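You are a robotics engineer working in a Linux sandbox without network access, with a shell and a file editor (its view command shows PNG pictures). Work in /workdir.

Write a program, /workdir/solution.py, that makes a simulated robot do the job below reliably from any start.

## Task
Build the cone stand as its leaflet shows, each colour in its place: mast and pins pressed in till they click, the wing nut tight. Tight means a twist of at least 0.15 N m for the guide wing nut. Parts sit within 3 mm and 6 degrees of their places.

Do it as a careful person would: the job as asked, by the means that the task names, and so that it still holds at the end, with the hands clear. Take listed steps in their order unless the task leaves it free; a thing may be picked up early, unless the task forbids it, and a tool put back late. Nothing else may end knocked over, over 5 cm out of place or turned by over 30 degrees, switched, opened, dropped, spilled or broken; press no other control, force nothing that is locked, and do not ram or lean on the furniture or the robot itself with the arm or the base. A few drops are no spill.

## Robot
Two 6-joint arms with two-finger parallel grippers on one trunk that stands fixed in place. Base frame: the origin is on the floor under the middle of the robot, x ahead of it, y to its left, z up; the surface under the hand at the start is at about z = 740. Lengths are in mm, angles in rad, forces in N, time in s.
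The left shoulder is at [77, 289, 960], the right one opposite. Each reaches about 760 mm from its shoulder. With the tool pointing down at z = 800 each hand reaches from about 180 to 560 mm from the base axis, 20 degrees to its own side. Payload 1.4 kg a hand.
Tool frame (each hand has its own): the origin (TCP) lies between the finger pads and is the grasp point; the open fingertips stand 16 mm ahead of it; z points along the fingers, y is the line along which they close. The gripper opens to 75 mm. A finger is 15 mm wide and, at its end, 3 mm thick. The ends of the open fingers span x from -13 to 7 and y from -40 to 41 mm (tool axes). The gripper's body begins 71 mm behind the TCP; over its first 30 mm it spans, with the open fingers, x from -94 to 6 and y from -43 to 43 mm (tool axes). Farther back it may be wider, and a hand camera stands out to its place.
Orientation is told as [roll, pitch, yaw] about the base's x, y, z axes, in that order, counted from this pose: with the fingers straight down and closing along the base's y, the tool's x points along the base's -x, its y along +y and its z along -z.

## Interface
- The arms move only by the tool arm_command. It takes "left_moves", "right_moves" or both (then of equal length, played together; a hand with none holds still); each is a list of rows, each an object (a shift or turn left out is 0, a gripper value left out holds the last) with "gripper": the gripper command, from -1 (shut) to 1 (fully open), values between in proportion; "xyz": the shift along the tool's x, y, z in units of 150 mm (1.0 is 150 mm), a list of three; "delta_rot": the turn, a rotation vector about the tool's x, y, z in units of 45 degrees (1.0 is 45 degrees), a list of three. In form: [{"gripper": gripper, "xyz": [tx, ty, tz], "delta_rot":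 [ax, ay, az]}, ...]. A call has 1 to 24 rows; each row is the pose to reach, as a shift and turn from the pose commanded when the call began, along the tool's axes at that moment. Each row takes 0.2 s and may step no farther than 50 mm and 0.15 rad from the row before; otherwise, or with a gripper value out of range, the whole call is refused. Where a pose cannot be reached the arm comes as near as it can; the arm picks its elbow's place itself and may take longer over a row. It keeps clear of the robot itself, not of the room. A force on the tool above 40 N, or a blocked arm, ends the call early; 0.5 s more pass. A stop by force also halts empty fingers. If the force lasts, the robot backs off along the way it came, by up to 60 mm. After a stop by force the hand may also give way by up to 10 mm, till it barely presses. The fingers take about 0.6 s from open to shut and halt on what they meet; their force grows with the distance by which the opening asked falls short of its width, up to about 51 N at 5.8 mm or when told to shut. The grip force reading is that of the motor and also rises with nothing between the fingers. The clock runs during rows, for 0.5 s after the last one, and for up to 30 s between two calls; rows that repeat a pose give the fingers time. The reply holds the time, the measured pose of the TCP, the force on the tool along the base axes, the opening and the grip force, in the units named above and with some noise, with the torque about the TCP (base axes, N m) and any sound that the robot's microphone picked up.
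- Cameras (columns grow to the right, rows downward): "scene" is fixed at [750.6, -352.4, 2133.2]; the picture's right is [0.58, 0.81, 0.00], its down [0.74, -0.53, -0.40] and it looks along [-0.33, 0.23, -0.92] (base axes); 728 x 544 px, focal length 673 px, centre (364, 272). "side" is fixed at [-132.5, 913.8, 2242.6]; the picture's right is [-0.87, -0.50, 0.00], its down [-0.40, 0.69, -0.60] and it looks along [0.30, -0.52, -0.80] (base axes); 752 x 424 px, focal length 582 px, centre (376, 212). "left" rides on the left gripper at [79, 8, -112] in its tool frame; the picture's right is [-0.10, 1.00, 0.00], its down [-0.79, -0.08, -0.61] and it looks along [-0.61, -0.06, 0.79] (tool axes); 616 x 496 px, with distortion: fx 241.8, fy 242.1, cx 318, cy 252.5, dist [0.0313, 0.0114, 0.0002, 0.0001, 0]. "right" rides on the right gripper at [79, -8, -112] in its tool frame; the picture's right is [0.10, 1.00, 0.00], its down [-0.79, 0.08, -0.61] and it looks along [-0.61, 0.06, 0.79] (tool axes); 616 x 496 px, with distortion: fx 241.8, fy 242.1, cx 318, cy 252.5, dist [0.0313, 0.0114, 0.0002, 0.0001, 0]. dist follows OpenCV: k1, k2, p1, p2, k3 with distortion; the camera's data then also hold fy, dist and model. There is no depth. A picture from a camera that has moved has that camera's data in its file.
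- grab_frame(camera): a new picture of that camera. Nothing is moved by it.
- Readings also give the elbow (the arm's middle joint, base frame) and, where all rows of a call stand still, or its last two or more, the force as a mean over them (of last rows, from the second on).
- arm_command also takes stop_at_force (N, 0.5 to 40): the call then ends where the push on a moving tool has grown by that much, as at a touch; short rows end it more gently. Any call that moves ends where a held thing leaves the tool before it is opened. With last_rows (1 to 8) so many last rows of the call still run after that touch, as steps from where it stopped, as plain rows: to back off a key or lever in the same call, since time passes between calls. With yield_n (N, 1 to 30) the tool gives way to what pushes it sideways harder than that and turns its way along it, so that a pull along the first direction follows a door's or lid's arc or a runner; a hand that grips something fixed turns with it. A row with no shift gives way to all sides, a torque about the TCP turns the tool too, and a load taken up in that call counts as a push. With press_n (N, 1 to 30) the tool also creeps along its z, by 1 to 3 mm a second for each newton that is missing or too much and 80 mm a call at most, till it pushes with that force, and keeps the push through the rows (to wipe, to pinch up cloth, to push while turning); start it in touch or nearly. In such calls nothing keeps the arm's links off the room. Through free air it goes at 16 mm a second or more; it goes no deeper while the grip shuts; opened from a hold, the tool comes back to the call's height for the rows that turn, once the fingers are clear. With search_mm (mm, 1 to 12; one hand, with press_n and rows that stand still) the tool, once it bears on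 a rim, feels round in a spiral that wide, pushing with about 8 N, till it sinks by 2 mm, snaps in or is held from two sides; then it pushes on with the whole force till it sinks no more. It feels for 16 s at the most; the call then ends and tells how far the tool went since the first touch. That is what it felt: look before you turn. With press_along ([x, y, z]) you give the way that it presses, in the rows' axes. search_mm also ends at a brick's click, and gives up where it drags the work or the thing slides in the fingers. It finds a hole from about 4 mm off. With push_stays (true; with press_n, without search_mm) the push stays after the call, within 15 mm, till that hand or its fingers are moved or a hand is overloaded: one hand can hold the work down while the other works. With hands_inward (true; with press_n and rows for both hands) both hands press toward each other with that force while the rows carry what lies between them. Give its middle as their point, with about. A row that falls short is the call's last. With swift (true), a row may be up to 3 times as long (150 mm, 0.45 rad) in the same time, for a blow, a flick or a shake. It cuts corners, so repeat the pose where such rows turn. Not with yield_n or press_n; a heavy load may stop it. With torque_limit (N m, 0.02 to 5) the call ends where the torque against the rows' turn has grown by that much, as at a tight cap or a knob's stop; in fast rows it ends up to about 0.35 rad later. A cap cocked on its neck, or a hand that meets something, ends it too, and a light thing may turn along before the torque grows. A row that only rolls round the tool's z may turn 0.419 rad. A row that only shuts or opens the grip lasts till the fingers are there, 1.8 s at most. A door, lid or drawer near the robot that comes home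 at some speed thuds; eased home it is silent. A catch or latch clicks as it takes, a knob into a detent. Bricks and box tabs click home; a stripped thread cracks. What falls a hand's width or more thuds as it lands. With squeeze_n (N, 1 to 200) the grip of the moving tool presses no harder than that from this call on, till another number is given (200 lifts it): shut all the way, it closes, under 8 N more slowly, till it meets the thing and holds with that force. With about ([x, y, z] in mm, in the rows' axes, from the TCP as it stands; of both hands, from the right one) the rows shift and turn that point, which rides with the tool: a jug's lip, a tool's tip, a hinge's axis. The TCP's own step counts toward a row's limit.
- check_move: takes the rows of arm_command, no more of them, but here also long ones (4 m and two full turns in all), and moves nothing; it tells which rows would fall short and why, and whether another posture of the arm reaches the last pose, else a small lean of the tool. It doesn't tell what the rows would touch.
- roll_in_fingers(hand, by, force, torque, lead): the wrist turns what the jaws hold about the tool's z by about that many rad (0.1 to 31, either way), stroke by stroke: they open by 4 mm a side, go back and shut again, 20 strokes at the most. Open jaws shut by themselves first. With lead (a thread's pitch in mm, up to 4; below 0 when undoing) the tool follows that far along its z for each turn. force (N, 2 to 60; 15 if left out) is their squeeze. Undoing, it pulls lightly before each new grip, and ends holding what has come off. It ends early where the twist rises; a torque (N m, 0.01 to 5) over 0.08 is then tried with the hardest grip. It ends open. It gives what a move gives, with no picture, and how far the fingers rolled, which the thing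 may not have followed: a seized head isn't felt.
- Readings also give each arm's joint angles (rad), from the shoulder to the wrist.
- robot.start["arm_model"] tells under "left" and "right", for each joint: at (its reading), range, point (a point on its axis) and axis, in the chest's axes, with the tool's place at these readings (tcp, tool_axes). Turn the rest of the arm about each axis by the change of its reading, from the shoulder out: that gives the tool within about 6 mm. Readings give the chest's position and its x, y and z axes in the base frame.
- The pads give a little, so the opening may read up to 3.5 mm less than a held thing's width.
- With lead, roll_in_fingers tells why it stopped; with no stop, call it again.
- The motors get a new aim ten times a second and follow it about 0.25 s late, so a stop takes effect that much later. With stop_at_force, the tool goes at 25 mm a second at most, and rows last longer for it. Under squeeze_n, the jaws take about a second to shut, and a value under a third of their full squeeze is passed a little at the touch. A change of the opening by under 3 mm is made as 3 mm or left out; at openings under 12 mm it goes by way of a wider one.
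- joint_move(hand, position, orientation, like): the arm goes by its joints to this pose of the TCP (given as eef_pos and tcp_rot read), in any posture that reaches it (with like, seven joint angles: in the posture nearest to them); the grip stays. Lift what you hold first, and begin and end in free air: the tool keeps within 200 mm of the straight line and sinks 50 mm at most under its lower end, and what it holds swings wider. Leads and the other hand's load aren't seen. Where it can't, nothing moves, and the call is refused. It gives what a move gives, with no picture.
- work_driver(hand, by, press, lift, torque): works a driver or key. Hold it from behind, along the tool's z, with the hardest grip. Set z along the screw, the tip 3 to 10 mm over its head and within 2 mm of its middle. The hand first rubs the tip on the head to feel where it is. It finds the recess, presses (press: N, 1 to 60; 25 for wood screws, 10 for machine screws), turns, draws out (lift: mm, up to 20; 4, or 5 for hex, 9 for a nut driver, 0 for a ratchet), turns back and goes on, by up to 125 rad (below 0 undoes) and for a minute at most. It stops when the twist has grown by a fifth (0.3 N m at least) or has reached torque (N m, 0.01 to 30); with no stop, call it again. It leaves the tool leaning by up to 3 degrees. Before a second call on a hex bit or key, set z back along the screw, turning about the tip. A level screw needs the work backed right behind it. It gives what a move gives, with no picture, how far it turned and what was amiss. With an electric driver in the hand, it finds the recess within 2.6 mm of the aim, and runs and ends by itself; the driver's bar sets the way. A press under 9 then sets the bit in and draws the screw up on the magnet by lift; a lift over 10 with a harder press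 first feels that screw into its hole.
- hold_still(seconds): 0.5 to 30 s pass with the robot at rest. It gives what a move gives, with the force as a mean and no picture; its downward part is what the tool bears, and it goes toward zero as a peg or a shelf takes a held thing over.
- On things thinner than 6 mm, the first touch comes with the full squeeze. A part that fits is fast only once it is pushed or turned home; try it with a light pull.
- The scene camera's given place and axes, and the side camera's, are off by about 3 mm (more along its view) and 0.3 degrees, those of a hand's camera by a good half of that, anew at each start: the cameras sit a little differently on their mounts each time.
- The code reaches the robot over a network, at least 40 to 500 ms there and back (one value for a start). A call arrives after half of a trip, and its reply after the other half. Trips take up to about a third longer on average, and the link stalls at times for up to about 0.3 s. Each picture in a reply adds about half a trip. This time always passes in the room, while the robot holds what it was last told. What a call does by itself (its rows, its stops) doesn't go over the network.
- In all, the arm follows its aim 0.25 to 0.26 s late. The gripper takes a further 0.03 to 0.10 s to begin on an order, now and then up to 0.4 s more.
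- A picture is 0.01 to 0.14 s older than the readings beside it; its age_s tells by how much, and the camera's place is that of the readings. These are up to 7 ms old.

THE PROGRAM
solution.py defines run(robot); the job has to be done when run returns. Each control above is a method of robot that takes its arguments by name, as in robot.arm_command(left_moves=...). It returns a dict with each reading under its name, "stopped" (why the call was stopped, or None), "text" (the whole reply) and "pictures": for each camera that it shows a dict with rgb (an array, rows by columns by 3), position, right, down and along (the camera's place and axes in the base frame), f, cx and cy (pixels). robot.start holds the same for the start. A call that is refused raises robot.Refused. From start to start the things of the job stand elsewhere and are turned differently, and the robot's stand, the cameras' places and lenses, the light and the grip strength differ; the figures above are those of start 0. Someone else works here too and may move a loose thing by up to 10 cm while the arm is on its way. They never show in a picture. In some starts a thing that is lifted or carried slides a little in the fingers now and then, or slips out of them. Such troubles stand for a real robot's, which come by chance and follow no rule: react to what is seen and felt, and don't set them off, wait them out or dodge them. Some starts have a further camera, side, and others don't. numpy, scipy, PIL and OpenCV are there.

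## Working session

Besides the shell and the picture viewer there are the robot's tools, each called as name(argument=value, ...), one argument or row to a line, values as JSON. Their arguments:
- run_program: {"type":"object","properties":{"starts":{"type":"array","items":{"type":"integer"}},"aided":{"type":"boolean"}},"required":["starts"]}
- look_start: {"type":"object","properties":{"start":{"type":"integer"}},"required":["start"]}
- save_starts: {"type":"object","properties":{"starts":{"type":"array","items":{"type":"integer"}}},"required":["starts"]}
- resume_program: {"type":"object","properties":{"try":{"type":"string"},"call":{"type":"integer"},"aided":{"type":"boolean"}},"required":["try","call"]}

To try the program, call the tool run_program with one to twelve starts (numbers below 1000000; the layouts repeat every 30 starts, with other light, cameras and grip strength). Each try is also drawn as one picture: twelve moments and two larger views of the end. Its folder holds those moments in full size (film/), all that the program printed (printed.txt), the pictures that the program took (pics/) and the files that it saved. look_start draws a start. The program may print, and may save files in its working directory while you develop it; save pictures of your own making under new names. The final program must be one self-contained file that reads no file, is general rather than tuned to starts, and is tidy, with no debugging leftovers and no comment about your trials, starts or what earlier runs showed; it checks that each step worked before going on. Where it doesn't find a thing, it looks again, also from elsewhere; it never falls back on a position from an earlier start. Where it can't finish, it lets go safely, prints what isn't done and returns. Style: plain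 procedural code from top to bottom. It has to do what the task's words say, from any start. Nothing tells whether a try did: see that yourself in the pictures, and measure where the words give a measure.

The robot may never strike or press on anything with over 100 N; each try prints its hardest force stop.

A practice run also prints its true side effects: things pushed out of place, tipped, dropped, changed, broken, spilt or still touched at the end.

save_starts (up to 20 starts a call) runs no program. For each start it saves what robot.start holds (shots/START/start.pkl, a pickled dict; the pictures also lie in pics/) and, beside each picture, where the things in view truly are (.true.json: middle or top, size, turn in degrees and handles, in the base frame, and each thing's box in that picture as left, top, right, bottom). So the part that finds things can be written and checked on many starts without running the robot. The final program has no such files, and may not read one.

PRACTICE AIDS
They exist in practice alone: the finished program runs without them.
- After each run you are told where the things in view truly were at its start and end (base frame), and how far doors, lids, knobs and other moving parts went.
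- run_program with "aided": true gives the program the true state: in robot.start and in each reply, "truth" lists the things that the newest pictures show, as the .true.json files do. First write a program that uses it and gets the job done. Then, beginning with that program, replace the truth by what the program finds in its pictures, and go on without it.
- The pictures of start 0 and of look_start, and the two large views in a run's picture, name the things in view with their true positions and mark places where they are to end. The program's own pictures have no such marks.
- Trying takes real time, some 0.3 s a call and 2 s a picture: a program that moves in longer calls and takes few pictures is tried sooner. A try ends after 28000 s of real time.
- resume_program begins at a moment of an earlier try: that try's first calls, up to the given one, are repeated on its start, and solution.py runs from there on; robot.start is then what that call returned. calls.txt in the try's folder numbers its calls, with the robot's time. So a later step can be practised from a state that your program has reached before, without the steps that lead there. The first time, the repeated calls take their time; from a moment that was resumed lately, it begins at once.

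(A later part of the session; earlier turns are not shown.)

```bash
cd /workdir; cat src/g_job.py src/i_run.py
```

```text
# ---------------------------------------------------------------- picking up

def set_grip(arm, opening, rows=1, **options):
    return command(arm, np.tile(arm.q + arm.lead, (rows, 1)), opening, **options)


def grasp_pose(hold):
    """The tool's pose for this hold, and whether the fingertips are on the floor in it."""
    how, T = hold.how, pose(hold.thing)
    tool = T @ hold.pick @ how.poses[hold.grip]
    lift = floor_lift(hold.thing, T, tool, how.openings[hold.grip])
    return shift(z=lift) @ tool, lift > 1


def find_load(arm, pictures):
    """Follows a load that has slid far between the fingers, or has swung about the line between their tips."""
    thing, pivot = arm.load, shift(*arm.grip_point)
    x, z = np.mgrid[-24:25:2, -24:25:2].reshape(2, -1)
    angles = np.arange(-90, 91, 3) * DEG
    tried = np.vstack([shift(x, 0, z), pivot @ turn(Y, angles) @ inverse(pivot)]) @ thing.local
    handicaps = np.r_[np.minimum(np.hypot(x, z) / 50, 0.08), 0.14 + 0 * angles]
    skins = apply(tried, thing.model.skin)
    held = ((abs(skins[..., X] + 3) < 12) & (abs(skins[..., Z]) < 16) & (abs(skins[..., Y]) > 0.4 * arm.width - 2)).any(1)
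    for picture in pictures:
        mark_taken(picture, ())
    scores = match(pictures, thing.model, pose(arm.tool) @ tried, 1.5) - handicaps - ~held
    log('  load %.2f' % scores.max(), show(tried[scores.argmax()] @ inverse(thing.local)))
    if handicaps[scores.argmax()] and scores.max() > 0.25:
        thing.local = tried[scores.argmax()]
        loosen(thing, doubt((2, 0, 2), (0, 3, 0)), inverse(thing.local) @ pivot)


def check_load(arm, pictures=None):
    """Looks where the thing sits in the fingers, in which it may have slid, and at what lies round it.
    Of several pictures only the last is new. Returns the pictures."""
    thing, gripped = arm.load, inverse(arm.nominal)
    pictures = pictures or photograph(arm.hand)
    loosen(thing, doubt((0.25, 0.1, 0.25), (0.1, 0.3, 0.2)), gripped)
    quality, amount = fit(pictures[-1:], [thing], trial=True).get(thing, (1, 0))
    if quality < 0.6:
        kept = thing.local
        find_load(arm, pictures)
        if arm.squeeze < 0.4 and colour_match(pictures[0], thing.model, pose(thing)[None])[0] < -0.3:
            slipped(arm)
        rocking = min(1, 20 / thing.model.radius)
        home_in(thing, pictures, doubt((3, 0.3, 3), (rocking, 5, 2 * rocking)), gripped)
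        if np.prod(fit(pictures[-1:], [thing], trial=True).get(thing, (0, 0))) < quality * amount:
            thing.local = kept
    review(pictures[-1:])
    log('in hand', show(thing.local @ gripped), sig(thing, arm.tool))
    return pictures


def shows_nearby(thing, picture):
    """Whether a thing whose edges are not quite where they should be is there after all, or is only hidden."""
    if fit([picture], [thing], trial=True).get(thing, (0, 0))[1] < 12:
        return True
    home_in(thing, [picture], doubt((2, 2, 0.5), (1, 1, 200 / thing.model.radius)), level_axes(thing))
    quality, amount = fit([picture], [thing]).get(thing, (0, 0))
    return amount > 8 and quality + 0.25 * max(colour_match(picture, thing.model, pose(thing)[None])[0], 0) > 0.5


def give_up_on(arm, thing, why):
    """Takes the hand away while the thing's place is still roughly known."""
    try:
        fold(arm)
    finally:
        lose(thing, why)


def stand_off(arm, tool):
    """Where the hand comes from and goes to: straight back or, if it has no room for that, more upward or outward."""
    back, outward = -tool[:3, Z], unit((tool[:3, 3] - SHOULDER[arm.hand]) * (1, 1, 0))
    ways = np.vstack([np.linspace(back, (0, 0, 1), 4), back + 0.3 * outward, back + (0.3, 0, 0)])
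    ends = shift(*(REACH_IN * unit(ways)).T) @ tool
    room = np.minimum(reach_room(arm, ends), -0.01)
    ends = ends[room == room.max()]
    return ends[np.argmax(np.minimum(hand_gaps(arm, ends, arm.opening, other=False, berth=4), -2))]


def close_on(hold):
    """Reaches for the thing, keeping an eye on it, and shuts the fingers on it."""
    thing, arm, how = hold.thing, hold.arm, hold.how
    world.work = thing
    make_way(arm)
    arm.opening = opening = how.openings[hold.grip]
    planned, on_floor = grasp_pose(hold)
    travel(arm, joints_at(arm, stand_off(arm, planned)), opening)
    for back in (14, 2):
        picture, = photograph(arm.hand)
        seen = review([picture])
        log('moved', show(inverse(planned) @ grasp_pose(hold)[0]), sig(thing, arm.tool))
        if thing not in seen and not thing.built and not shows_nearby(thing, picture):
            give_up_on(arm, thing, 'is not where it was')
        if np.linalg.norm(pose_step(inverse(planned) @ grasp_pose(hold)[0]) / doubt(8, 10)) > 1:
            raise Trouble(f'the {thing.kind} has moved')
        glide(arm, grasp_pose(hold)[0] @ shift(z=-back))
    settle(arm, grasp_pose(hold)[0], np.zeros(3), np.array([1.8, 1.8, how.leeway]), int(8 / how.leeway))
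    if np.linalg.norm((pose(arm.tool) - grasp_pose(hold)[0])[:3, 3]) > 6:
        draw_back(arm, opening)
        raise Trouble(f'the hand does not get to the {thing.kind}')
    if on_floor:
        glide(arm, shift(z=-2) @ grasp_pose(hold)[0], 3, touching=True)
    arm.width, arm.nominal = how.widths[hold.grip], inverse(how.poses[hold.grip])
    arm.grip_point = np.array([0, 0, how.aheads[hold.grip]])
    log('off', show(inverse(grasp_pose(hold)[0]) @ pose(arm.tool)))
    if how.pinch:
        set_grip(arm, arm.width + 2)
    set_grip(arm, how.pinch, squeeze_n=how.squeeze)


def draw_back(arm, opening):
    set_grip(arm, opening)
    glide(arm, stand_off(arm, pose(arm.tool)), 7)


def grasp(hold):
    thing, arm, how = hold.thing, hold.arm, hold.how
    close_on(hold)
    if not -4 < arm.opening - (how.pinch or arm.width) < 2.5:
        draw_back(arm, how.openings[hold.grip])
        give_up_on(arm, thing, 'was missed by the fingers')
    arm.load, thing.model = thing, MODELS.get('held ' + thing.kind, thing.model)
    attach(thing, arm.tool, hold.pick)
    loosen(thing, doubt((0.4, 3, 0.4), (5, 0.5, 3)), inverse(arm.nominal))
    return arm


def pick_up(hold):
    """Lifts the thing clear, and farther if it has slid down in the fingers on the way."""
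    thing, arm = hold.thing, grasp(hold)
    wanted = middle_of(thing)[Z] + lift_for(thing)
    glide(arm, shift(z=lift_for(thing)) @ pose(arm.tool), 5)
    thing.perch, thing.caught = None, False
    assume(thing, arm.tool, arm.nominal, doubt((50, 0.3, 50), (0.7, 90, 1)), inverse(arm.nominal))
    check_load(arm)
    if middle_of(thing)[Z] < wanted - 8:
        glide(arm, shift(z=wanted - middle_of(thing)[Z]) @ pose(arm.tool), 5)
        check_load(arm)


def let_go(arm):
    """Eases off, opens the fingers and draws them back."""
    push(arm, 0)
    thing, arm.load = arm.load, None
    attach(thing, None)
    thing.model = MODELS[thing.kind]
    draw_back(arm, arm.width + LET_GO)
    return thing


def lay_down(arm, T):
    travel(arm, joints_at(arm, shift(z=20) @ T @ inverse(arm.load.local)))
    check_load(arm)
    for height in (6, -1):
        glide(arm, shift(z=height) @ T @ inverse(arm.load.local), 4, touching=height < 0)
    return let_go(arm)


def look_after(thing):
    """Looks how a thing that was laid down has come to rest."""
    thing.last_seen = middle_of(thing)
    if thing.kind not in ('mast', 'guide') or not look_closely(thing)[1]:
        examine(thing, thing.last_seen, 30)


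def hold_for_laying(arm, T, caution):
    return present_hold(arm, T, HANDLING[arm.load.kind].alike, [shift(z=25)], min(caution, 0.5))


def put_away(arm):
    """Lays the load on the first free spot that the hand can bring it to."""
    places = [poses[0] for spot in free_spots(arm.load) for poses in resting_poses(arm.load, spot)]
    for caution in CAUTIONS[1:]:
        for T in places:
            hold = hold_for_laying(arm, T, caution)
            if hold:
                return lay_down(arm, T @ hold.turn)
    raise Trouble(f'there is no place to lay the {arm.load.kind} down')


def judge_anew(arm):
    """Forgets how the load seemed to sit in the fingers, and looks at it again with the cameras of both hands."""
    log('ANEW', show(arm.load.local @ inverse(arm.nominal)))
    put(arm.load, arm.nominal, doubt(1, 1), arm.tool)
    fold(arm)
    watch(arm)


def draw_closer(dish):
    """Drags a dish toward the robot, with the shut fingers pressed lightly on its floor."""
    hold, steps = hold_in_place(dish, DISH_FLOOR), 40 * round_about(16)
    gaps = ball_gaps(None, apply(pose(dish), dish.model.skin) + steps[:, None], 0.0, (dish, *known('table')), other=False)
    step = steps[np.argmax(4 * np.minimum(gaps, 10) + steps @ unit(SHOULDER[hold.arm.hand] - middle_of(dish)))]
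    log('DRAG', step, gaps, show(grasp_pose(hold)[0]))
    close_on(hold)
    push(hold.arm, 4, 3)
    glide(hold.arm, shift(*step) @ pose(hold.arm.tool), 4, touching=True, force=4)
    push(hold.arm, 0)
    dish.local, dish.misses = shift(*step) @ dish.local, 2
    glide(hold.arm, shift(z=25) @ pose(hold.arm.tool))


def fetch(seat):
    """Picks a part up, and returns whether the grip is a proper one. If there is no way to the part,
    the things there are looked for anew. Failing that, it is dragged closer or taken askew."""
    for count in range(3):
        parts = take_stock(seat.kind)
        hold, middle = plan_pick(parts, seat), middle_of(parts[0])
        log('PLAN', seat.kind, hold and (hold.arm.hand, int(hold.grip), '%.1f' % hold.cost, show(grasp_pose(hold)[0])))
        if hold:
            pick_up(hold)
            return True
        if count == 0:
            for other in known(*LOOSE, seat.kind):
                if not (other.built or other.caught) and np.linalg.norm(middle_of(other) - middle) < 100:
                    hunt(other, everywhere=False)
        elif seat.kind == 'dish' and not parts[0].caught:
            draw_closer(parts[0])
        elif seat.kind in ('collar', 'holder', 'washer', 'nut'):
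            pick_up(hold_in_place(parts[0], askew(HANDLING[seat.kind])))
            return False
    raise Trouble(f'no way to take the {seat.kind} to its place')


def take(seat):
    """Gets a part into a hand that can bring it to the seat, by way of the table if need be.
    Returns the arm, and notes in the seat by which turn it suits the grip."""
    for count in range(4):
        proper = any(arm.load for arm in world.arms.values()) or fetch(seat)
        arm = next(arm for arm in world.arms.values() if arm.load)
        onward = proper and present_hold(arm, seat_pose(seat), seat.turns[arm.hand], seat.moves, 0)
        if onward:
            seat.turn = onward.turn
            return arm
        plans = (plan_stop(arm.load, lambda T, _: hold_for_laying(arm, T, caution), seat, caution) for caution in CAUTIONS)
        hold, T = next(filter(None, plans), (None, None))
        if proper and not hold and count % 2 == 0:
            judge_anew(arm)
            continue
        log('STOP', hold and show(T))
        look_after(lay_down(arm, T @ hold.turn) if hold else put_away(arm))
    raise Trouble(f'no good grip on the {seat.kind}')


# ---------------------------------------------------------------- putting in place

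def tool_over(arm, seat, height, aside=(0, 0)):
    """The tool's pose that holds its load so high over the seat."""
    return seat_pose(seat) @ shift(*aside, height) @ seat.turn @ inverse(arm.load.local)


def tip_of(thing):
    return np.array([[0, 0, thing.model.skin[:, Z].min()]])


def offset_from(seat, thing):
    """Where the thing's lower end is, counted from where it belongs."""
    return (apply(inverse(seat_pose(seat)) @ pose(thing), tip_of(thing)) - tip_of(thing))[0]


def aim(arm, seat, height, aside=(0, 0), slack=0.8):
    settle(arm, tool_over(arm, seat, height, aside), apply(arm.load.local, tip_of(arm.load))[0], np.array([slack, slack, 2.5]))


# A soft arm slides forward as it meets something, so the tries close round a seat begin behind it.
ASIDE = np.vstack([[0, 0, 0], 1.4 * round_about(6)[[3, 4, 2, 5, 1, 0]],
                   2.8 * round_about(10)[[5, 7, 3, 6, 4, 8, 2, 9, 1, 0]]])[:, :2] - (0.6, 0)


def hover(arm, seat):
    """Brings the load over its seat, and down to just above where it enters."""
    height = HANDLING[seat.kind].entry
    make_way(arm)
    travel(arm, joints_at(arm, tool_over(arm, seat, height + 16)))
    for above, slack in ((8, 3.0), (4, HANDLING[seat.kind].slack)):
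        check_load(arm)
        log('rel', offset_from(seat, arm.load), sig(arm.load, seat.parent))
        if np.linalg.norm(offset_from(seat, arm.load)[:2]) > 25:
            raise Trouble('the stand has moved')
        aim(arm, seat, height + above, ASIDE[0], slack)
    checkpoint('above ' + arm.load.kind)


def seen_from(arm, point):
    return unit(pose(world.cameras[arm.hand])[:3, 3] - point)


def watch(arm):
    """Looks at the load with the hand's own camera, and then at its lower end from the side with that of the other hand."""
    own = check_load(arm)
    point = apply(pose(arm.load), tip_of(arm.load))[0]
    picture = look_at(world.arms[OTHER[arm.hand]], point, 150, [seen_from(arm, point)], steep=0.4)
    if picture:
        check_load(arm, own + [picture])


def sink(arm, seat, aside, force, bottom=-1.0):
    """Slides the load down as far as a push of this force takes it. Returns its height over the seat."""
    height, drift = offset_from(seat, arm.load)[Z], aside
    entry, stray = HANDLING[seat.kind].entry, HANDLING[seat.kind].stray
    drop = max(height - entry, 1.5) + 2.5
    while height > bottom:
        drop = min(height - bottom + 3, drop)
        glide(arm, tool_over(arm, seat, height - drop, aside + np.clip((drift - aside) / 2, -1, 1)), 4, touching=True)
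        free = height - offset_from(seat, arm.load)[Z] > 0.6 * drop
        if not free:
            push(arm, force, 1)
        if not free and force > 5:
            push(arm, 0)
        before, (*drift, height) = height, offset_from(seat, arm.load)
        drop = 5 if height > entry - 4 else 15 if free and height > 25 else 10
        log('   sink', np.r_[drift, height])
        if min(np.linalg.norm(drift), np.linalg.norm(drift - aside)) > stray:
            return entry
        if before - height < 2:
            break
    return height


def lower(arm, seat, enough, force=3.0, bottom=-1.0):
    """Lowers the load to its seat. Where it catches, it is lifted a little and tried again close by,
    allowing for how far it has landed from the aim so far."""
    droop, miss = arm.droop, np.zeros(2)
    height = sink(arm, seat, ASIDE[0], force, bottom)
    for count, aside in enumerate(ASIDE):
        set_droop(arm, droop)
        if height < enough:
            make_way(arm)
            return
        glide(arm, shift(z=height + 5 - offset_from(seat, arm.load)[Z]) @ pose(arm.tool), 4, touching=True)
        check_load(arm)
        if count in (0, 3, 7, 12):
            loosen(seat.parent, doubt(0, (0.7, 0.7, 0)) * (seat.parent is not world.base))
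            watch(arm)
            log('rel', offset_from(seat, arm.load), sig(arm.load, seat.parent))
        aim(arm, seat, offset_from(seat, arm.load)[Z], aside - miss, 0.6)
        height = sink(arm, seat, aside - miss, force, bottom)
        miss = np.clip(0.9 * miss + 0.3 * (offset_from(seat, arm.load)[:2] - aside), -3, 3)
    draw_out(arm, seat)
    raise Trouble(f'the {seat.kind} does not go into its place')


def draw_out(arm, seat):
    glide(arm, shift(z=HANDLING[seat.kind].entry + 12 - offset_from(seat, arm.load)[Z]) @ pose(arm.tool), 5)


def find_caught(thing, seat, pictures):
    """Looks for a part that has caught somewhere over its seat, so that it can be taken off again."""
    heights = np.repeat(np.arange(2, HANDLING[seat.kind].entry + 8, 2.0), 150)
    steps = world.random.normal(size=(len(heights), 6)) * doubt((2, 2, 1), (10, 10, 0))
    tried = shift(z=heights) @ seat.local @ step_pose(steps)
    for picture in pictures:
        mark_taken(picture, ())
    put(thing, tried[match(pictures, thing.model, pose(seat.parent) @ tried, 2).argmax()], doubt(1, 3), seat.parent)
    score = home_in(thing, pictures, doubt(1.5, (5, 5, 1)))
    quality, amount = fit(pictures[-1:], [thing]).get(thing, (0, 0))
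    log('CAUGHT?', '%.2f/%.0f' % (quality, amount), show(inverse(seat_pose(seat)) @ pose(thing)))
    attach(thing, None)
    thing.caught = score > 0.25 and quality > 0.53 and amount > 20
    return thing.caught


def confirm(arm, thing, seat, clicked=False):
    """Checks that the thing has come to rest in its seat: by its edges in one picture, or else by its colour in several.
    From then on it is a landmark."""
    sigmas = doubt((0.4, 0.4, 0.5), 1) if clicked else doubt((2, 2, 4), 0.7) if seat.kind in CONE_COLOURS else doubt((0.6, 0.6, 4), 1.5)
    pictures, colours, clear_view = [], [], False
    for steep in (None, 0.8, 0.5):
        put(thing, seat.local, sigmas, seat.parent)
        picture = look_from_near(middle_of(thing), 170, steep=steep) if steep else photograph(arm.hand)[0]
        if not picture:
            continue
        mark_taken(picture, ())
        pictures.append(picture)
        colours.append(colour_match(picture, thing.model, pose(thing)[None])[0])
        home_in(thing, [picture], sigmas)
        quality, amount = fit([picture]).get(thing, (0, 0))
        log('CONFIRM', thing.kind, '%.2f/%.0f %.2f' % (quality, amount, colours[-1]), show(inverse(seat_pose(seat)) @ pose(thing)), sig(thing, seat.parent))
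        if quality > 0.53 and amount > 20 and np.linalg.norm(offset_from(seat, thing)) < 5 and (clicked or colours[-1] > -0.8):
            break
        clear_view |= amount > 60
    else:
        if (clear_view or np.mean(colours) < -0.1) and not clicked:
            if find_caught(thing, seat, pictures):
                raise Trouble(f'the {seat.kind} has caught on its way down')
            lose(thing, 'has not come to rest in its place')
        put(thing, seat.local, sigmas, seat.parent)
    thing.built, thing.perch = True, None
    return thing


def after_slip(seat):
    """Looks after a part that has left the fingers over its seat. Returns the part if it has slid into place."""
    (arm, thing), world.slip = world.slip, None
    if np.linalg.norm((thing.last_seen - seat_pose(seat)[:3, 3])[:2]) > 20:
        return None
    draw_back(arm, arm.width + LET_GO)
    if thing.kind == 'nut':
        return None
    if thing.kind in ('mast', 'pin'):
        thing.perch = Record(parent=seat.parent, local=shift(z=5) @ seat.local @ seat.turn)
        return None
    return confirm(arm, thing, seat)


# ---------------------------------------------------------------- the steps

def press_home(arm, seat, clicks):
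    """Presses ever harder till one more click is heard."""
    for force in (13, 17, 21, 25, 29, 33):
        if world.clicks > clicks or push(arm, force)['stopped']:
            break
        if world.clicks == clicks and offset_from(seat, arm.load)[Z] < -13:
            push(arm, 0)
            if offset_from(seat, arm.load)[Z] < -5:
                draw_out(arm, seat)
                check_load(arm)
                raise Trouble(f'the {seat.kind} has given way in the fingers')


def press_in(seat):
    """Mast and pins. One that does not click is left standing in its socket, and pressed again with a fresh grip."""
    arm = take(seat)
    hover(arm, seat)
    if seat.kind == 'mast':
        watch(arm)
        aim(arm, seat, HANDLING['mast'].entry + 4, ASIDE[0])
    clicks = world.clicks
    lower(arm, seat, 0.72 * HANDLING[seat.kind].entry, 8, 5)
    for count in range(3):
        press_home(arm, seat, clicks)
        thing = let_go(arm)
        if world.clicks > clicks:
            return confirm(arm, thing, seat, clicked=True)
        checkpoint('no click')
        thing.perch = Record(parent=seat.parent, local=shift(z=5) @ seat.local)
        put_on_perch(thing)
        hold = count < 2 and plan_pick([thing], seat)
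        if not hold:
            break
        arm = grasp(hold)
        world.variety += 0.4
    raise Trouble(f'the {seat.kind} does not click')


def slip_on(seat):
    """Parts that only have to be slid down to their seat."""
    how = HANDLING[seat.kind]
    low = make_seat(seat.kind, seat.parent, shift(z=how.short) @ seat.local)
    arm = take(low)
    hover(arm, low)
    if how.short:
        glide(arm, tool_over(arm, low, 11), 8)
        check_load(arm)
        aim(arm, low, 8, ASIDE[0])
    lower(arm, low, how.enough)
    return confirm(arm, let_go(arm), seat)


def set_cone(seat):
    """A cone has play on its holder, so it is watched from two sides, and set down anew till it stands in the middle."""
    arm = take(seat)
    hover(arm, seat)
    lower(arm, seat, SPOOL.enough, bottom=13)
    loosen(arm.load, doubt((1, 0, 0.5), (0, 1.5, 0)), inverse(arm.nominal))
    watch(arm)
    make_way(arm)
    for slack in (1.3, 1.5, 1.8, 2.1):
        aim(arm, seat, 4.5)
        lower(arm, seat, SPOOL.enough, bottom=1.5)
        if np.linalg.norm(offset_from(seat, arm.load)[:2]) < slack:
            break
    thing = confirm(arm, let_go(arm), seat)
    assume(thing, seat.parent, seat.local, doubt((50, 50, 0.5), (0.3, 0.3, 90)))
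    picture = look_from_near(middle_of(thing), 200, [seen_from(arm, middle_of(thing))], steep=0.6)
    if picture:
        fit([picture])
    log('CENTRED', offset_from(seat, thing))
    if np.linalg.norm(offset_from(seat, thing)[:2]) > 2.0 + 0.25 * world.variety ** 2:
        attach(thing, None)
        thing.built, thing.caught = False, True
        raise Trouble(f'the {seat.kind} cone stands off the middle')
    return thing


def slide_collar(seat):
    """The hand can only follow the collar down the mast if it leans well back. So it lets the collar turn in a light grip."""
    collar = next(thing for thing in world.things if thing.kind == 'collar')
    leaning = np.array([hold[0] for hold in grips([(0, 0, 9)], range(56, 80, 2), 10, 26, 0)])
    top = make_seat('collar', seat.parent, shift(z=COLLAR_SLIDE) @ seat.local)

    def way_down(arm, T, spin, stop):
        """The leaning grip with the most room from the top of the mast to so high over the seat, or None."""
        costs = holds_at(arm, collar, T @ shift(z=stop), spin[None], shift(z=np.linspace(20, COLLAR_SLIDE - stop, 5)),
                         leaning, np.full(len(leaning), 26 + LET_GO), 0.5).costs
        return leaning[costs.argmin()] if np.isfinite(costs.min()) else None

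    for stop in (0, 15, 30, 60):
        top.turns = {hand: np.array([spin for spin in spins(4) if way_down(arm, seat_pose(seat), spin, stop) is not None])
                     for hand, arm in world.arms.items()}
        if any(np.isfinite(holds.costs).any() for holds in seat_holds(collar, top, 0.5).values()):
            break
    arm = take(top)
    hover(arm, top)
    lower(arm, top, 8, 5)
    low = make_seat('collar', seat.parent, shift(z=stop) @ seat.local)
    low.turn = top.turn
    grip = way_down(arm, seat_pose(seat), low.turn, stop)
    if grip is None:
        draw_out(arm, top)
        raise Trouble('no room to lead the collar down')
    log('stop', stop, 'grip', show(grip), 'had', show(inverse(collar.local)))
    set_grip(arm, 0, squeeze_n=4)
    pivot = shift(*arm.grip_point)
    lean = pose_step(collar.local @ grip)[4]
    glide(arm, pose(arm.tool) @ pivot @ turn(Y, lean) @ inverse(pivot), 5, touching=True)
    collar.local, arm.nominal = pivot @ turn(Y, -lean) @ inverse(pivot) @ collar.local, inverse(grip)
    loosen(collar, doubt((1.5, 0, 1.5), (0, 3, 0)), grip)
    check_load(arm)
    log('rel', offset_from(low, collar))
    checkpoint('pivoted')
    lower(arm, low, 25)
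    return confirm(arm, let_go(arm), seat)


COLLAR_SLIDE = 156.0


# ---------------------------------------------------------------- the job

def do(step, kind, parent, x, y, z):
    """Carries out a step and returns the part. After a mishap it begins anew,
    every second time with a fresh grip, and with more and more variety in the choice of grips."""
    seat, world.shyness = make_seat(kind, parent, shift(x, y, z)), 0.0
    for attempt in range(8):
        world.variety = 0.4 * attempt
        try:
            for arm in world.arms.values():
                if arm.load and attempt % 2 == 0:
                    look_after(put_away(arm))
            return (world.slip and after_slip(seat)) or step(seat)
        except (Trouble, ValueError) as trouble:
            print(f'{kind}: {trouble}')
            log('TROUBLE', trouble, __import__('traceback').format_exc()[-900:] if isinstance(trouble, ValueError) else '')
            checkpoint('trouble')
    raise Trouble(f'the {kind} is not in its place')


def build():
    base = world.base
    mast = do(press_in, 'mast', base, 75, 0, 11)
    do(slide_collar, 'collar', mast, 0, 0, 34)
    pins = [do(press_in, 'pin', base, 0, y, 20) for y in PIN_PLACES]
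    for kind, height in (('dish', 8), ('pad', 11), ('holder', 24)):
        for pin in pins:
            do(slip_on, kind, pin, 0, 0, height)
    for colour, pin in zip(CONE_COLOURS, pins):
        do(set_cone, colour, pin, 0, 0, 17)
    do(slip_on, 'guide', mast, 0, 0, MAST_LENGTH)
    do(slip_on, 'washer', mast, 0, 0, MAST_LENGTH + 12)
    do(screw_on, 'nut', mast, 0, 0, MAST_LENGTH + 14)


def run(robot):
    set_up(robot)
    try:
        survey()
        build()
        print('The cone stand is built.')
    except (Trouble, ValueError) as trouble:
        print(f'Not done: {trouble}, and the steps after it are left out.')
    for arm in sorted(world.arms.values(), key=lambda arm: arm.load is None):
        try:
            if arm.load:
                put_away(arm)
            fold(arm)
        except (Trouble, ValueError) as trouble:
            print(f'The {arm.hand} hand is not clear: {trouble}.')
```

```bash
cd /workdir; cat src/f_grasp.py src/h_nut.py
```

```text
# ---------------------------------------------------------------- ways to hold the parts

def grips(points, pitches, ahead, width, spare, yaws=(0,), best=20, cost=0.0, axes=UPRIGHT):
    """Grips on points of the part that lie so far ahead of the TCP. Rows of (tool pose, ahead, width, opening, cost)."""
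    return [(shift(*point) @ axes @ tool_pose((0, 0, 0), yaw * DEG, pitch * DEG) @ shift(-0.1 * ahead, 0, -ahead),
             ahead, width, width + 2 * spare, cost + abs(pitch - best) / 100 + 0.03 * i)
            for i, point in enumerate(points) for yaw in yaws for pitch in pitches]


def spins(count):
    return turn(Z, np.arange(count) * 2 * np.pi / count)


def handling(holds, alike, squeeze, lift, entry, leeway=2.0, picks=None, press=0.0, slack=0.8, short=0.0, enough=5.0, pinch=0.0,
             stray=np.inf):
    """Alike are the turns that leave the part the same, picks those by which a grip may be turned to pick it up.
    Lift frees the part from its peg, entry is how far it slides into its place, and press the force that it may need there.
    The hand can bring it to so far short of its place; from enough over that it finds its way by itself.
    A soft part is held with the fingers open by pinch. One that lands farther aside than stray has slid off its peg."""
    poses, aheads, widths, openings, costs = map(np.array, zip(*holds))
    return Record(poses=poses, aheads=aheads, widths=widths, openings=openings, costs=costs, alike=alike, squeeze=squeeze, lift=lift,
                  entry=entry, leeway=leeway, picks=alike if picks is None else picks, press=press, slack=slack, short=short, enough=enough, pinch=pinch,
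                  stray=stray)


def askew(how):
    """The same grips, tilted sideways about their points. They only do for moving a part to a better place."""
    points = shift(z=how.aheads)
    holds = [hold for roll in (-20, -10, 10, 20) for hold in zip(how.poses @ points @ turn(X, roll * DEG) @ inverse(points), how.aheads,
                                                                 how.widths + 1, how.openings + 3, how.costs + abs(roll) / 40)]
    return handling(holds, how.picks, how.squeeze, how.lift, how.entry)


STEEP = range(-30, 66, 5)
ALL_ROUND = [*range(-120, -30, 10), *range(-30, 96, 5), 100, 110, 120]
FLIPPED = shift(z=14) @ UPSIDE_DOWN
SPOOL = handling(grips([(0, 0, 92)], ALL_ROUND, 2, 47, 12), spins(24), 20, 15, 70, slack=1.5, enough=21)
HANDLING = {
    'mast': handling(grips([(0, 0, z) for z in (85, 100, 115, 135, 150)], [-90, -70, *range(45, 96, 5)], 7, 10, 9, best=60), spins(4), 200, 45, 35,
                     picks=np.vstack([spins(4) @ turn(Z, roll * DEG) for roll in (0, -8, 8, -16, 16)]), press=30),
    'collar': handling(grips([(0, 0, 9)], range(0, 101, 5), 10, 26, 8, best=45), spins(4), 12, 15, 45,
                       picks=np.vstack([way @ spins(4) @ turn(Z, off * DEG) for way in (UPRIGHT, FLIPPED) for off in (0, -14, 14)])),
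    'pin': handling(grips([(0, 0, 42), (0, 0, 60)], ALL_ROUND, 3, 5.8, 10), spins(24), 200, 25, 12, press=30),
    'dish': handling(grips([(0, 0, 12.5)], STEEP, 11, 17.4, 9), spins(24), 30, 15, 78, enough=23),
    'pad': handling(grips([(0, 0, 3)], STEEP, 8, 55, 6), spins(24), 30, 15, 68, leeway=1.2, slack=1.5, short=7, enough=2, pinch=50.5),
    'holder': handling(grips([(0, 0, 38)], ALL_ROUND, 5, 36.6, 10), spins(24), 25, 15, 62, enough=18),
    'gold': SPOOL, 'blue': SPOOL, 'white': SPOOL,
    'guide': handling(grips([(0, 0, 8)], STEEP, 9, 20, 8, yaws=(0, 180))
                      + grips([(-32, 0, 5), (-48, 0, 5)], STEEP, 10, 12, 8, yaws=(0, 180), cost=0.6), spins(1), 200, 25, 22, enough=6.5),
    'washer': handling([grip for pitch in STEEP for grip in grips([(0, 0, 2 + abs(pitch) / 35)], [pitch], 10.2, 18, 7)],
                       spins(24), 7, 15, 9, leeway=1.0, enough=6.5, stray=2.8),
    'nut': handling([grip for spare, cost in ((6, 0), (3.5, 0.5))
                     for grip in grips([(0, 0, 12)], [*range(-90, 161, 10), 95], 9, 34.7, spare, (90,), 30, cost)]
                    + grips([(0, 0, 12)], range(50, 141, 10), 9, 34.7, 6, (76, 104), 30, 0.3)
                    + grips([(0, 0, 4.4)], range(-30, 61, 10), 14, 9.5, 6.5, (0, 180), 20, 3, LYING), spins(2), 30, 15, 8),
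}
DISH_FLOOR = handling(grips([(-24, 0, 9)], range(30, 56, 5), 16, 0, 0, best=45), spins(24), 200, 0, 0)
CAUTIONS = 1, 0.5, 0, -0.5
REACH_IN = 40.0
LET_GO = 8.0


def make_seat(kind, parent, local):
    """A place for a part, with the turns that will do there and the moves for which the hand needs room."""
    how = HANDLING[kind]
    return Record(kind=kind, parent=parent, local=local, turn=UPRIGHT, turns=dict.fromkeys(SIDE, how.alike),
                  moves=shift(z=np.array([how.entry / 2, how.entry + 13])))


def seat_pose(seat):
    return pose(seat.parent) @ seat.local


def floor_lift(thing, T, tools, openings):
    """How far the tool must be raised for the fingertips to stay on the floor on which the thing lies at T."""
    underside = apply(T, thing.model.skin)[:, Z].min()
    lying = underside < floor_under(apply(T, thing.model.middle[None]), *known('rack'))[0] + 3
    tips = apply(tools, np.array([(-3, 0, 16), (6, 0, 16)]))[..., Z].min(-1) - abs(tools[..., Z, Y]) * (openings / 2 + 3.4)
    return lying * np.clip(underside + 0.8 - tips, 0, 10)


def holds_at(arm, thing, T, turns, moves, poses, openings, caution, press=0.0):
    """For each of these grips, the cost of holding the thing at T, turned in the best of these ways, and of moving it on."""
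    if not len(turns):
        return Record(costs=np.full(len(poses), np.inf), turns=poses)
    kept = thing.local, thing.parent
    thing.local, thing.parent = T, None
    openings = np.tile(openings, len(turns))
    tools = (T @ turns[:, None] @ poses).reshape(-1, 4, 4)
    lifts = floor_lift(thing, T, tools, openings)
    tools = shift(z=lifts) @ tools
    way = np.stack([tools @ shift(z=-back) for back in np.linspace(0, REACH_IN * min(1 + caution, 1), 3)]
                   + [shift(*T[:3, 3]) @ move @ shift(*-T[:3, 3]) @ tools for move in moves])
    room, slopes = reach_room(arm, way).min(0), abs(tools[:, Z, Y])
    over_a_wing = (thing.kind == 'nut' and caution >= 0) & (lifts > 1) & (slopes * openings > 6.5)
    gaps = np.where((room > 0.01 + 0.03 * caution) & (slopes < 0.55) & ~over_a_wing, 40.0, -10.0)
    for i, tried in enumerate(way):
        for opening in np.unique(openings):
            left = (gaps > 2 * caution - 2) & (openings == opening)
            if left.any():
                gaps[left] = np.minimum(gaps[left], hand_gaps(arm, tried[left], opening, (thing,) * (i > 2), False, 4 + 4 * caution))
    thing.local, thing.parent = kept
    joints = joints_at(arm, tools)
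    bends = press / 1000 * np.linalg.norm(jacobian(arm.hand, joints)[:, Z] / STIFFNESS, axis=1)
    costs = (0.04 / (abs(room) + 0.03) + 1.5 / (np.maximum(gaps, 0) + 2) + 0.2 * abs(joints[:, 5]) + slopes * (2 + lifts ** 2 / 2)
             + 6 * np.maximum(bends - 0.42, 0) - 0.3 * np.minimum(gaps, 0))
    costs = np.where(gaps > 2 * caution - 2, costs + world.variety * world.random.random(len(costs)), np.inf).reshape(len(turns), -1)
    return Record(costs=costs.min(0), turns=turns[costs.argmin(0)])


def lift_for(thing):
    return HANDLING[thing.kind].lift + thing.caught * HANDLING[thing.kind].entry


def pick_holds(thing, T, caution, laying=False):
    how = HANDLING[thing.kind]
    turns = how.alike if laying else how.picks
    return {hand: holds_at(arm, thing, T, turns, [shift(z=lift_for(thing))], how.poses, how.openings, caution)
            for hand, arm in world.arms.items()}


def seat_holds(thing, seat, caution):
    how, caution = HANDLING[thing.kind], max(caution, 0)
    return {hand: holds_at(arm, thing, seat_pose(seat), seat.turns[hand], seat.moves, how.poses, how.widths + LET_GO, caution, how.press)
            for hand, arm in world.arms.items()}


def present_hold(arm, T, turns, moves, caution):
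    """The cost of bringing the load to T as it truly sits in the fingers, and the turn that suits best, or None."""
    holds = holds_at(arm, arm.load, T, turns, moves, inverse(arm.load.local)[None], [arm.width + LET_GO], caution)
    return Record(cost=holds.costs[0], turn=holds.turns[0]) if np.isfinite(holds.costs[0]) else None


def best_hold(thing, here, there, how=None):
    """The cheapest hand and grip that will do at both places, or None."""
    how = how or HANDLING[thing.kind]
    choices = [(here[hand].costs + there[hand].costs + how.costs, hand) for hand in SIDE]
    costs, hand = min(choices, key=lambda choice: choice[0].min())
    i = costs.argmin()
    if np.isfinite(costs[i]):
        return Record(cost=costs[i], thing=thing, arm=world.arms[hand], how=how, grip=i, pick=here[hand].turns[i])
    return None


def hold_in_place(thing, how):
    """The best hold on a thing that is not to be lifted."""
    for caution in CAUTIONS:
        holds = {hand: holds_at(arm, thing, pose(thing), how.picks, [shift(z=5)], how.poses, how.openings, caution)
                 for hand, arm in world.arms.items()}
        hold = best_hold(thing, holds, holds, how)
        if hold:
            return hold
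    raise Trouble(f'no hand gets to the {thing.kind}')


def free_spots(thing):
    """Spots where the thing could be put down, those with the most room for a hand first. The mast can lie on the bare base."""
    reach = min(thing.model.radius, 45)
    x, y = np.meshgrid(np.arange(230, 620, 15), np.arange(-480, 481, 15))
    spots = np.c_[x.ravel(), y.ravel(), np.full(x.size, TABLE + 6)]
    around = spots + (1.5 * reach + 10) * round_about(8)[:, None]
    floors = floor_under(around)
    spots[:, Z] = floors[0] + 6
    spots = spots[on_table(around).all(0) & (np.ptp(floors, axis=0) == 0) & (floors[0] < TABLE + 10)]
    others = [other for other in known() if other.kind != 'table' and other is not thing]
    skins = np.vstack([apply(pose(other), other.model.skin) for other in others])
    low, high = (cKDTree(skins[skins[:, Z] > TABLE + z]).query(spots + (0, 0, 1.5 * z))[0] for z in (10, 60))
    handy = 2 * np.minimum(low - reach, 45) + 0.5 * np.minimum(high, 200) - 0.2 * abs(np.hypot(spots[:, X] - 60, abs(spots[:, Y]) - 300) - 320)
    chosen = list(apply(pose(world.base), np.array([(-10, 0, 26)]))) if thing.kind == 'mast' else []
    for spot in spots[np.argsort(-handy)]:
        if len(chosen) < 12 and all(np.linalg.norm(spot - other) > 70 for other in chosen):
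            chosen.append(spot)
    return chosen


def resting_poses(thing, spot):
    """The ways to lay the thing on that spot. Each comes with the poses in which it may come to rest."""
    shape = thing.model
    for rests in shape.layings:
        for yaw in np.arange(0, 360 // (shape.repeats or 360) if rests[0] is UPRIGHT else 360, 30) * DEG:
            poses = [laid_down(thing, shift(*spot) @ turn(Z, yaw) @ rest @ shift(*-shape.middle)) for rest in rests]
            skin = apply(poses[0], shape.skin)
            if ball_gaps(None, skin[None] + (0, 0, 14), 0.0, (thing,), other=False)[0] > 11 and on_table(skin).all():
                yield poses


def plan_stop(thing, first_leg, seat, caution):
    """A place on the table from which the thing can be taken to its seat, in one leg or else in two.
    first_leg tells the hold by which it gets to a place. Returns that hold and the place, or None."""
    there = seat_holds(thing, seat, caution)
    if not any(np.isfinite(holds.costs).any() for holds in there.values()):
        return None
    stops, plans, how = [], [], HANDLING[thing.kind]
    for count, spot in enumerate(free_spots(thing)):
        for poses in resting_poses(thing, spot):
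            holds = [pick_holds(thing, T, caution) for T in poses]
            lays = holds[0] if how.picks is how.alike else pick_holds(thing, poses[0], caution, laying=True)
            first, lasts = first_leg(poses[0], lays), [best_hold(thing, here, there) for here in holds]
            last = sum(last.cost if last else 20 + 100 * (caution > 0) for last in lasts) / len(lasts)
            stops.append(Record(pose=poses[0], holds=holds[0], lays=lays, first=first, last=last))
            if first and lasts[0] and last < 20:
                plans.append((first.cost + last, first, poses[0]))
        if plans and count >= 2 and min(plan[0] for plan in plans) < 10:
            break
    if not plans:
        plans = [(stop.first.cost + onward.last, stop.first, stop.pose) for stop in stops if stop.first
                 for onward in stops if onward.last < 20 and best_hold(thing, stop.holds, onward.lays)]
    return min(plans, key=lambda plan: plan[0])[1:] if plans else None


def plan_pick(things, seat):
    """The hold that takes one of the things to the seat or, if none does that, to a place from which one does.
    Less room is put up with only where there is no other way. With no way at all, None."""
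    for caution in CAUTIONS:
        there = seat_holds(things[0], seat, caution)
        heres = [pick_holds(thing, pose(thing), caution) for thing in things]
        direct = [hold for hold in (best_hold(thing, here, there) for thing, here in zip(things, heres)) if hold]
        if direct:
            return min(direct, key=lambda hold: hold.cost)
        cheapest = [min(holds.costs.min() for holds in here.values()) for here in heres]
        thing, here = things[np.argmin(cheapest)], heres[np.argmin(cheapest)]
        if caution < 1 and np.isfinite(min(cheapest)):
            plan = plan_stop(thing, lambda T, holds: best_hold(thing, here, holds), seat, caution)
            if plan:
                return plan[0]
    return None


# ---------------------------------------------------------------- the wing nut
# No hand can stand upright over the stud, so the hand leans and swings round it, a quarter of a turn at a time.

THREAD = 1.0
ROUND_WINGS = 48.0
SNUG, TIGHT = 0.28, 0.42  # N m as read, the friction of the joints included
STEM = handling(grips([(-48, 0, 4), (-34, 0, 4)], STEEP, 9, 12, 8, best=40)
                + grips([(-75, -60, 4), (-75, 60, 4)], STEEP, 9, 14, 8, yaws=(90, 270), best=40, cost=0.3), spins(1), 200, 0, 0)


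def about_stud(seat, tool, angles):
    """The tool's poses as it turns about the stud."""
    return seat_pose(seat) @ turn(Z, angles) @ inverse(seat_pose(seat)) @ tool


def start_thread(seat):
    """Sets the nut on the stud and turns it in as far as the wrist goes. A light pull tells whether the thread has taken."""
    seat.turns = dict.fromkeys(SIDE, spins(36))
    seat.moves = [shift(z=8), shift(z=21), turn(Z, -20 * DEG) @ shift(z=5), turn(Z, -40 * DEG) @ shift(z=5)]
    arm = take(seat)
    hover(arm, seat)
    watch(arm)
    make_way(arm)
    for aside in ASIDE:
        aim(arm, seat, 11, aside, 0.6)
        checkpoint('aimed')
        sink(arm, seat, aside, 3, 5)
        tools = about_stud(seat, pose(arm.tool), -np.arange(0, 91, 5) * DEG)
        tools = tools[np.cumprod(reach_room(arm, tools) > 0.02) > 0]
        tools = tools[np.cumprod(hand_gaps(arm, tools, arm.opening, (arm.load, *known('washer', 'mast'))) > 0) > 0]
        if len(tools):
            play(arm, joints_at(arm, tools), touching=True, force=3)
        push(arm, 0)
        low = offset_from(seat, arm.load)
        glide(arm, shift(z=7) @ pose(arm.tool), 3, touching=True)
        log('PULL', 5 * len(tools), low, offset_from(seat, arm.load))
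        if offset_from(seat, arm.load)[Z] < low[Z] + 3.5:
            arm.load.built = True
            attach(let_go(arm), seat.parent)
            return
    raise Trouble('the nut does not take the thread')


def turning_tools(seat, pitch, yaws):
    """The tool's poses with the fingers on both sides of the nut, and their lower corners just over the washer."""
    return shift(*seat_pose(seat)[:3, 3]) @ turn(Z, yaws) @ tool_pose((8, 0, 2.5), 0, pitch) @ shift(-6, 0, -16)


def plan_strokes(nut, seat):
    """The arm and pitch for the longest stroke, up to a quarter of a turn, and the yaws along it."""
    yaws, plans = np.arange(120, -121, -5) * DEG, []
    for arm in world.arms.values():
        for pitch in np.arange(35, 71, 2.5) * DEG:
            tools = turning_tools(seat, pitch, yaws)
            room = reach_room(arm, tools)
            gaps = np.zeros(len(yaws))
            if (room > 0.02).any():
                gaps[room > 0.02] = hand_gaps(arm, tools[room > 0.02], ROUND_WINGS, (nut,), other=False)
            costs = np.where(gaps > 0, 0.08 / (abs(room) + 0.03) + 2 / (abs(gaps) + 2), np.inf)
            plans += [(costs[i:i + count].max() + (19 - count) / 2 + abs(pitch - 0.9) + world.variety * world.random.random(),
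                       arm, pitch, yaws[i:i + count]) for count in range(9, 20) for i in range(len(yaws) - count)]
    cost, arm, pitch, yaws = min(plans, key=lambda plan: plan[0])
    if np.isinf(cost):
        raise Trouble('no hand gets round the nut')
    log('STROKES', arm.hand, '%.2f' % cost, pitch / DEG, yaws[[0, -1]] / DEG)
    return arm, pitch, yaws


def yaw_of(arm):
    across = pose(arm.tool)[:3, Y]
    return np.arctan2(-across[X], across[Y])


def twist_on(arm, seat):
    """The torque with which the nut holds the hand back."""
    return (arm.moment + np.cross((pose(arm.tool) - seat_pose(seat))[:3, 3] / 1000, arm.force))[Z]


def release_nut(arm):
    """Fingers that have met over the hub are lifted out from between the wings before they open."""
    if arm.opening < 1.5:
        glide(arm, shift(z=18) @ pose(arm.tool), 6)
    set_grip(arm, ROUND_WINGS)


def grip_nut(arm, tool, squeeze):
    """Returns whether the fingers have found the nut, if need be a little lower down."""
    for drop in (0, 1.5, 3):
        settle(arm, shift(z=-drop) @ tool, np.zeros(3), np.array([2.5, 2.5, 1.3]), 3)
        set_grip(arm, 0, squeeze_n=squeeze)
        if arm.opening > 1.5:
            return True
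        release_nut(arm)
    return False


def tighten(arm, seat, tool_at, last, enough):
    """Turns on little by little, in the hardest grip, as long as the nut is stiff. Returns whether it is tight."""
    set_grip(arm, 0, squeeze_n=200)
    twists = [0.0]
    for yaw in np.arange(yaw_of(arm) - DEG, last - 3 * DEG, -1.5 * DEG):
        play(arm, joints_at(arm, tool_at(np.array([yaw, yaw]))), touching=True)
        twists.append(twist_on(arm, seat))
        log('   twist %.2f at %.1f of %.1f w %.1f' % (twists[-1], yaw_of(arm) / DEG, yaw / DEG, arm.opening))
        if np.mean(twists[-2:]) > enough:
            return True
        if len(twists) > 5 and np.mean(twists[-3:]) < 0.17:
            break
    return False


def stroke(arm, seat, tool_at, last, firm, enough):
    """Turns the nut to the last yaw, more slowly in a firm grip, or till it is tight. Returns whether it is."""
    for _ in range(8):
        if yaw_of(arm) < last + 4 * DEG or arm.opening < 1.5:
            break
        yaws = np.unique(np.maximum(yaw_of(arm) - (2 if firm else 5) * DEG * np.arange(1, 20), last))[::-1]
        reply = play(arm, joints_at(arm, tool_at(np.r_[yaws, yaws[-1]])), touching=True, torque_limit=0.18)
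        log('   stroke w %.1f twist %.2f at %.0f of %.0f' % (arm.opening, twist_on(arm, seat), yaw_of(arm) / DEG, last / DEG), firm, reply['stopped'])
        if 'torque grew' in reply['text'] or twist_on(arm, seat) > 0.24:
            firm = True
            if tighten(arm, seat, tool_at, last, enough):
                return True
    return False


def find_on_stud(nut, seat, picture):
    """Finds how high the nut stands and how it is turned."""
    tried = (shift(z=np.arange(0, 9, 0.5))[:, None] @ turn(Z, np.arange(0, 180, 6) * DEG)).reshape(-1, 4, 4)
    mark_taken(picture, ())
    scores = edge_match(picture, nut.model, seat_pose(seat) @ tried, 1)
    put(nut, seat.local @ tried[scores.argmax()], doubt(0.5, (1, 1, 5)), seat.parent)
    log('ON STUD %.2f' % scores.max(), show(tried[scores.argmax()]))


def shows_on_stud(nut, seat):
    """Whether a nut that has got away is on the stud after all, as seen from two sides."""
    picture = look_from_near(seat_pose(seat)[:3, 3] + (0, 0, 12), 140, steep=0.8)
    if picture:
        review([picture])
        find_on_stud(nut, seat, picture)
        home_in(nut, [picture], doubt(0.3, (3, 3, 5)))
        if fit([picture], [nut]).get(nut, (0, 0))[0] > 0.55 and look_closely(nut, [picture.direction])[1]:
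            return True
    nut.local = nut.parent = None
    return False


def guide_skew(picture):
    """Follows the guide, which rises and turns under the nut. Returns how far it is turned on the base."""
    guide, = known('guide')
    loosen(guide, doubt(0, (0.5, 2, 2)))
    home_in(guide, [picture], doubt(0.1, (1, 3, 4)))
    fit([picture], [thing for thing in known() if thing.kind != 'nut'])
    log('GUIDE', show(inverse(pose(world.base)) @ pose(guide)), sig(guide, world.base))
    return pose_step(inverse(pose(world.base)) @ pose(guide))[5]


def straighten(seat):
    """Turns the guide back till its bar lies along the row of cones."""
    guide, = known('guide')
    hold = hold_in_place(guide, STEM)
    close_on(hold)
    start, turned = pose(hold.arm.tool), 0.0
    for _ in range(9):
        skew = guide_skew(photograph(hold.arm.hand)[0])
        if abs(skew) < 0.6 * DEG:
            break
        turned -= np.clip(skew, -2 * DEG, 2 * DEG)
        glide(hold.arm, about_stud(seat, start, turned), touching=True)
    push(hold.arm, 0)
    draw_back(hold.arm, STEM.openings[hold.grip])


def turn_down(nut, seat, enough):
    """A light grip runs the nut down, and a firm one turns it on till its twist is enough. Returns the guide's skew."""
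    arm, pitch, yaws = plan_strokes(nut, seat)
    wings = np.arctan2(pose(nut)[Y, X], pose(nut)[X, X])
    first = yaws[np.argmin(np.maximum(abs(np.sin(2 * (yaws[:-3] - wings))), 0.3))]
    free_turns = offset_from(seat, nut)[Z] / THREAD - 2

    def tool_at(angles):
        return turning_tools(seat, pitch, angles)

    make_way(arm)
    arm.opening = ROUND_WINGS
    travel(arm, joints_at(arm, stand_off(arm, tool_at(first))), ROUND_WINGS)
    review(photograph(arm.hand))
    glide(arm, tool_at(first), 6)
    checkpoint('round')
    for count in range(60):
        if count % 2 == 0:
            guide_skew(photograph(arm.hand)[0])
        if not grip_nut(arm, tool_at(first), 12 if free_turns > 0 else 200):
            nut.built = False
            lose(nut, 'is no longer on the stud')
        tight = stroke(arm, seat, tool_at, yaws[-1], free_turns <= 0, enough)
        if tight:
            checkpoint('tight')
            push(arm, 0)
        release_nut(arm)
        if tight:
            break
        free_turns, first = free_turns - (first - yaw_of(arm)) / (2 * np.pi), yaws[0]
        play(arm, joints_at(arm, tool_at(np.r_[np.linspace(yaw_of(arm), first, 14)[1:], first])))
    picture, = photograph(arm.hand)
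    skew = guide_skew(picture)
    find_on_stud(nut, seat, picture)
    glide(arm, stand_off(arm, pose(arm.tool)), 6)
    if not tight or offset_from(seat, nut)[Z] > 3:
        raise Trouble('the nut is not tight on the washer')
    return skew


def screw_on(seat):
    """The nut drags the guide round till it clamps it, so the guide is straightened once the nut is snug."""
    nut = next(thing for thing in world.things if thing.kind == 'nut')
    if nut.local is None and nut.last_seen is not None and np.linalg.norm(nut.last_seen - seat_pose(seat)[:3, 3]) < 25:
        nut.built = shows_on_stud(nut, seat)
    if not nut.built:
        start_thread(seat)
    checkpoint('started')
    for enough in (SNUG, TIGHT, TIGHT, TIGHT):
        if abs(turn_down(nut, seat, enough)) > (2 if enough == TIGHT else 1) * DEG:
            straighten(seat)
        elif enough == TIGHT:
            return nut
    raise Trouble('the guide does not stay straight')
```

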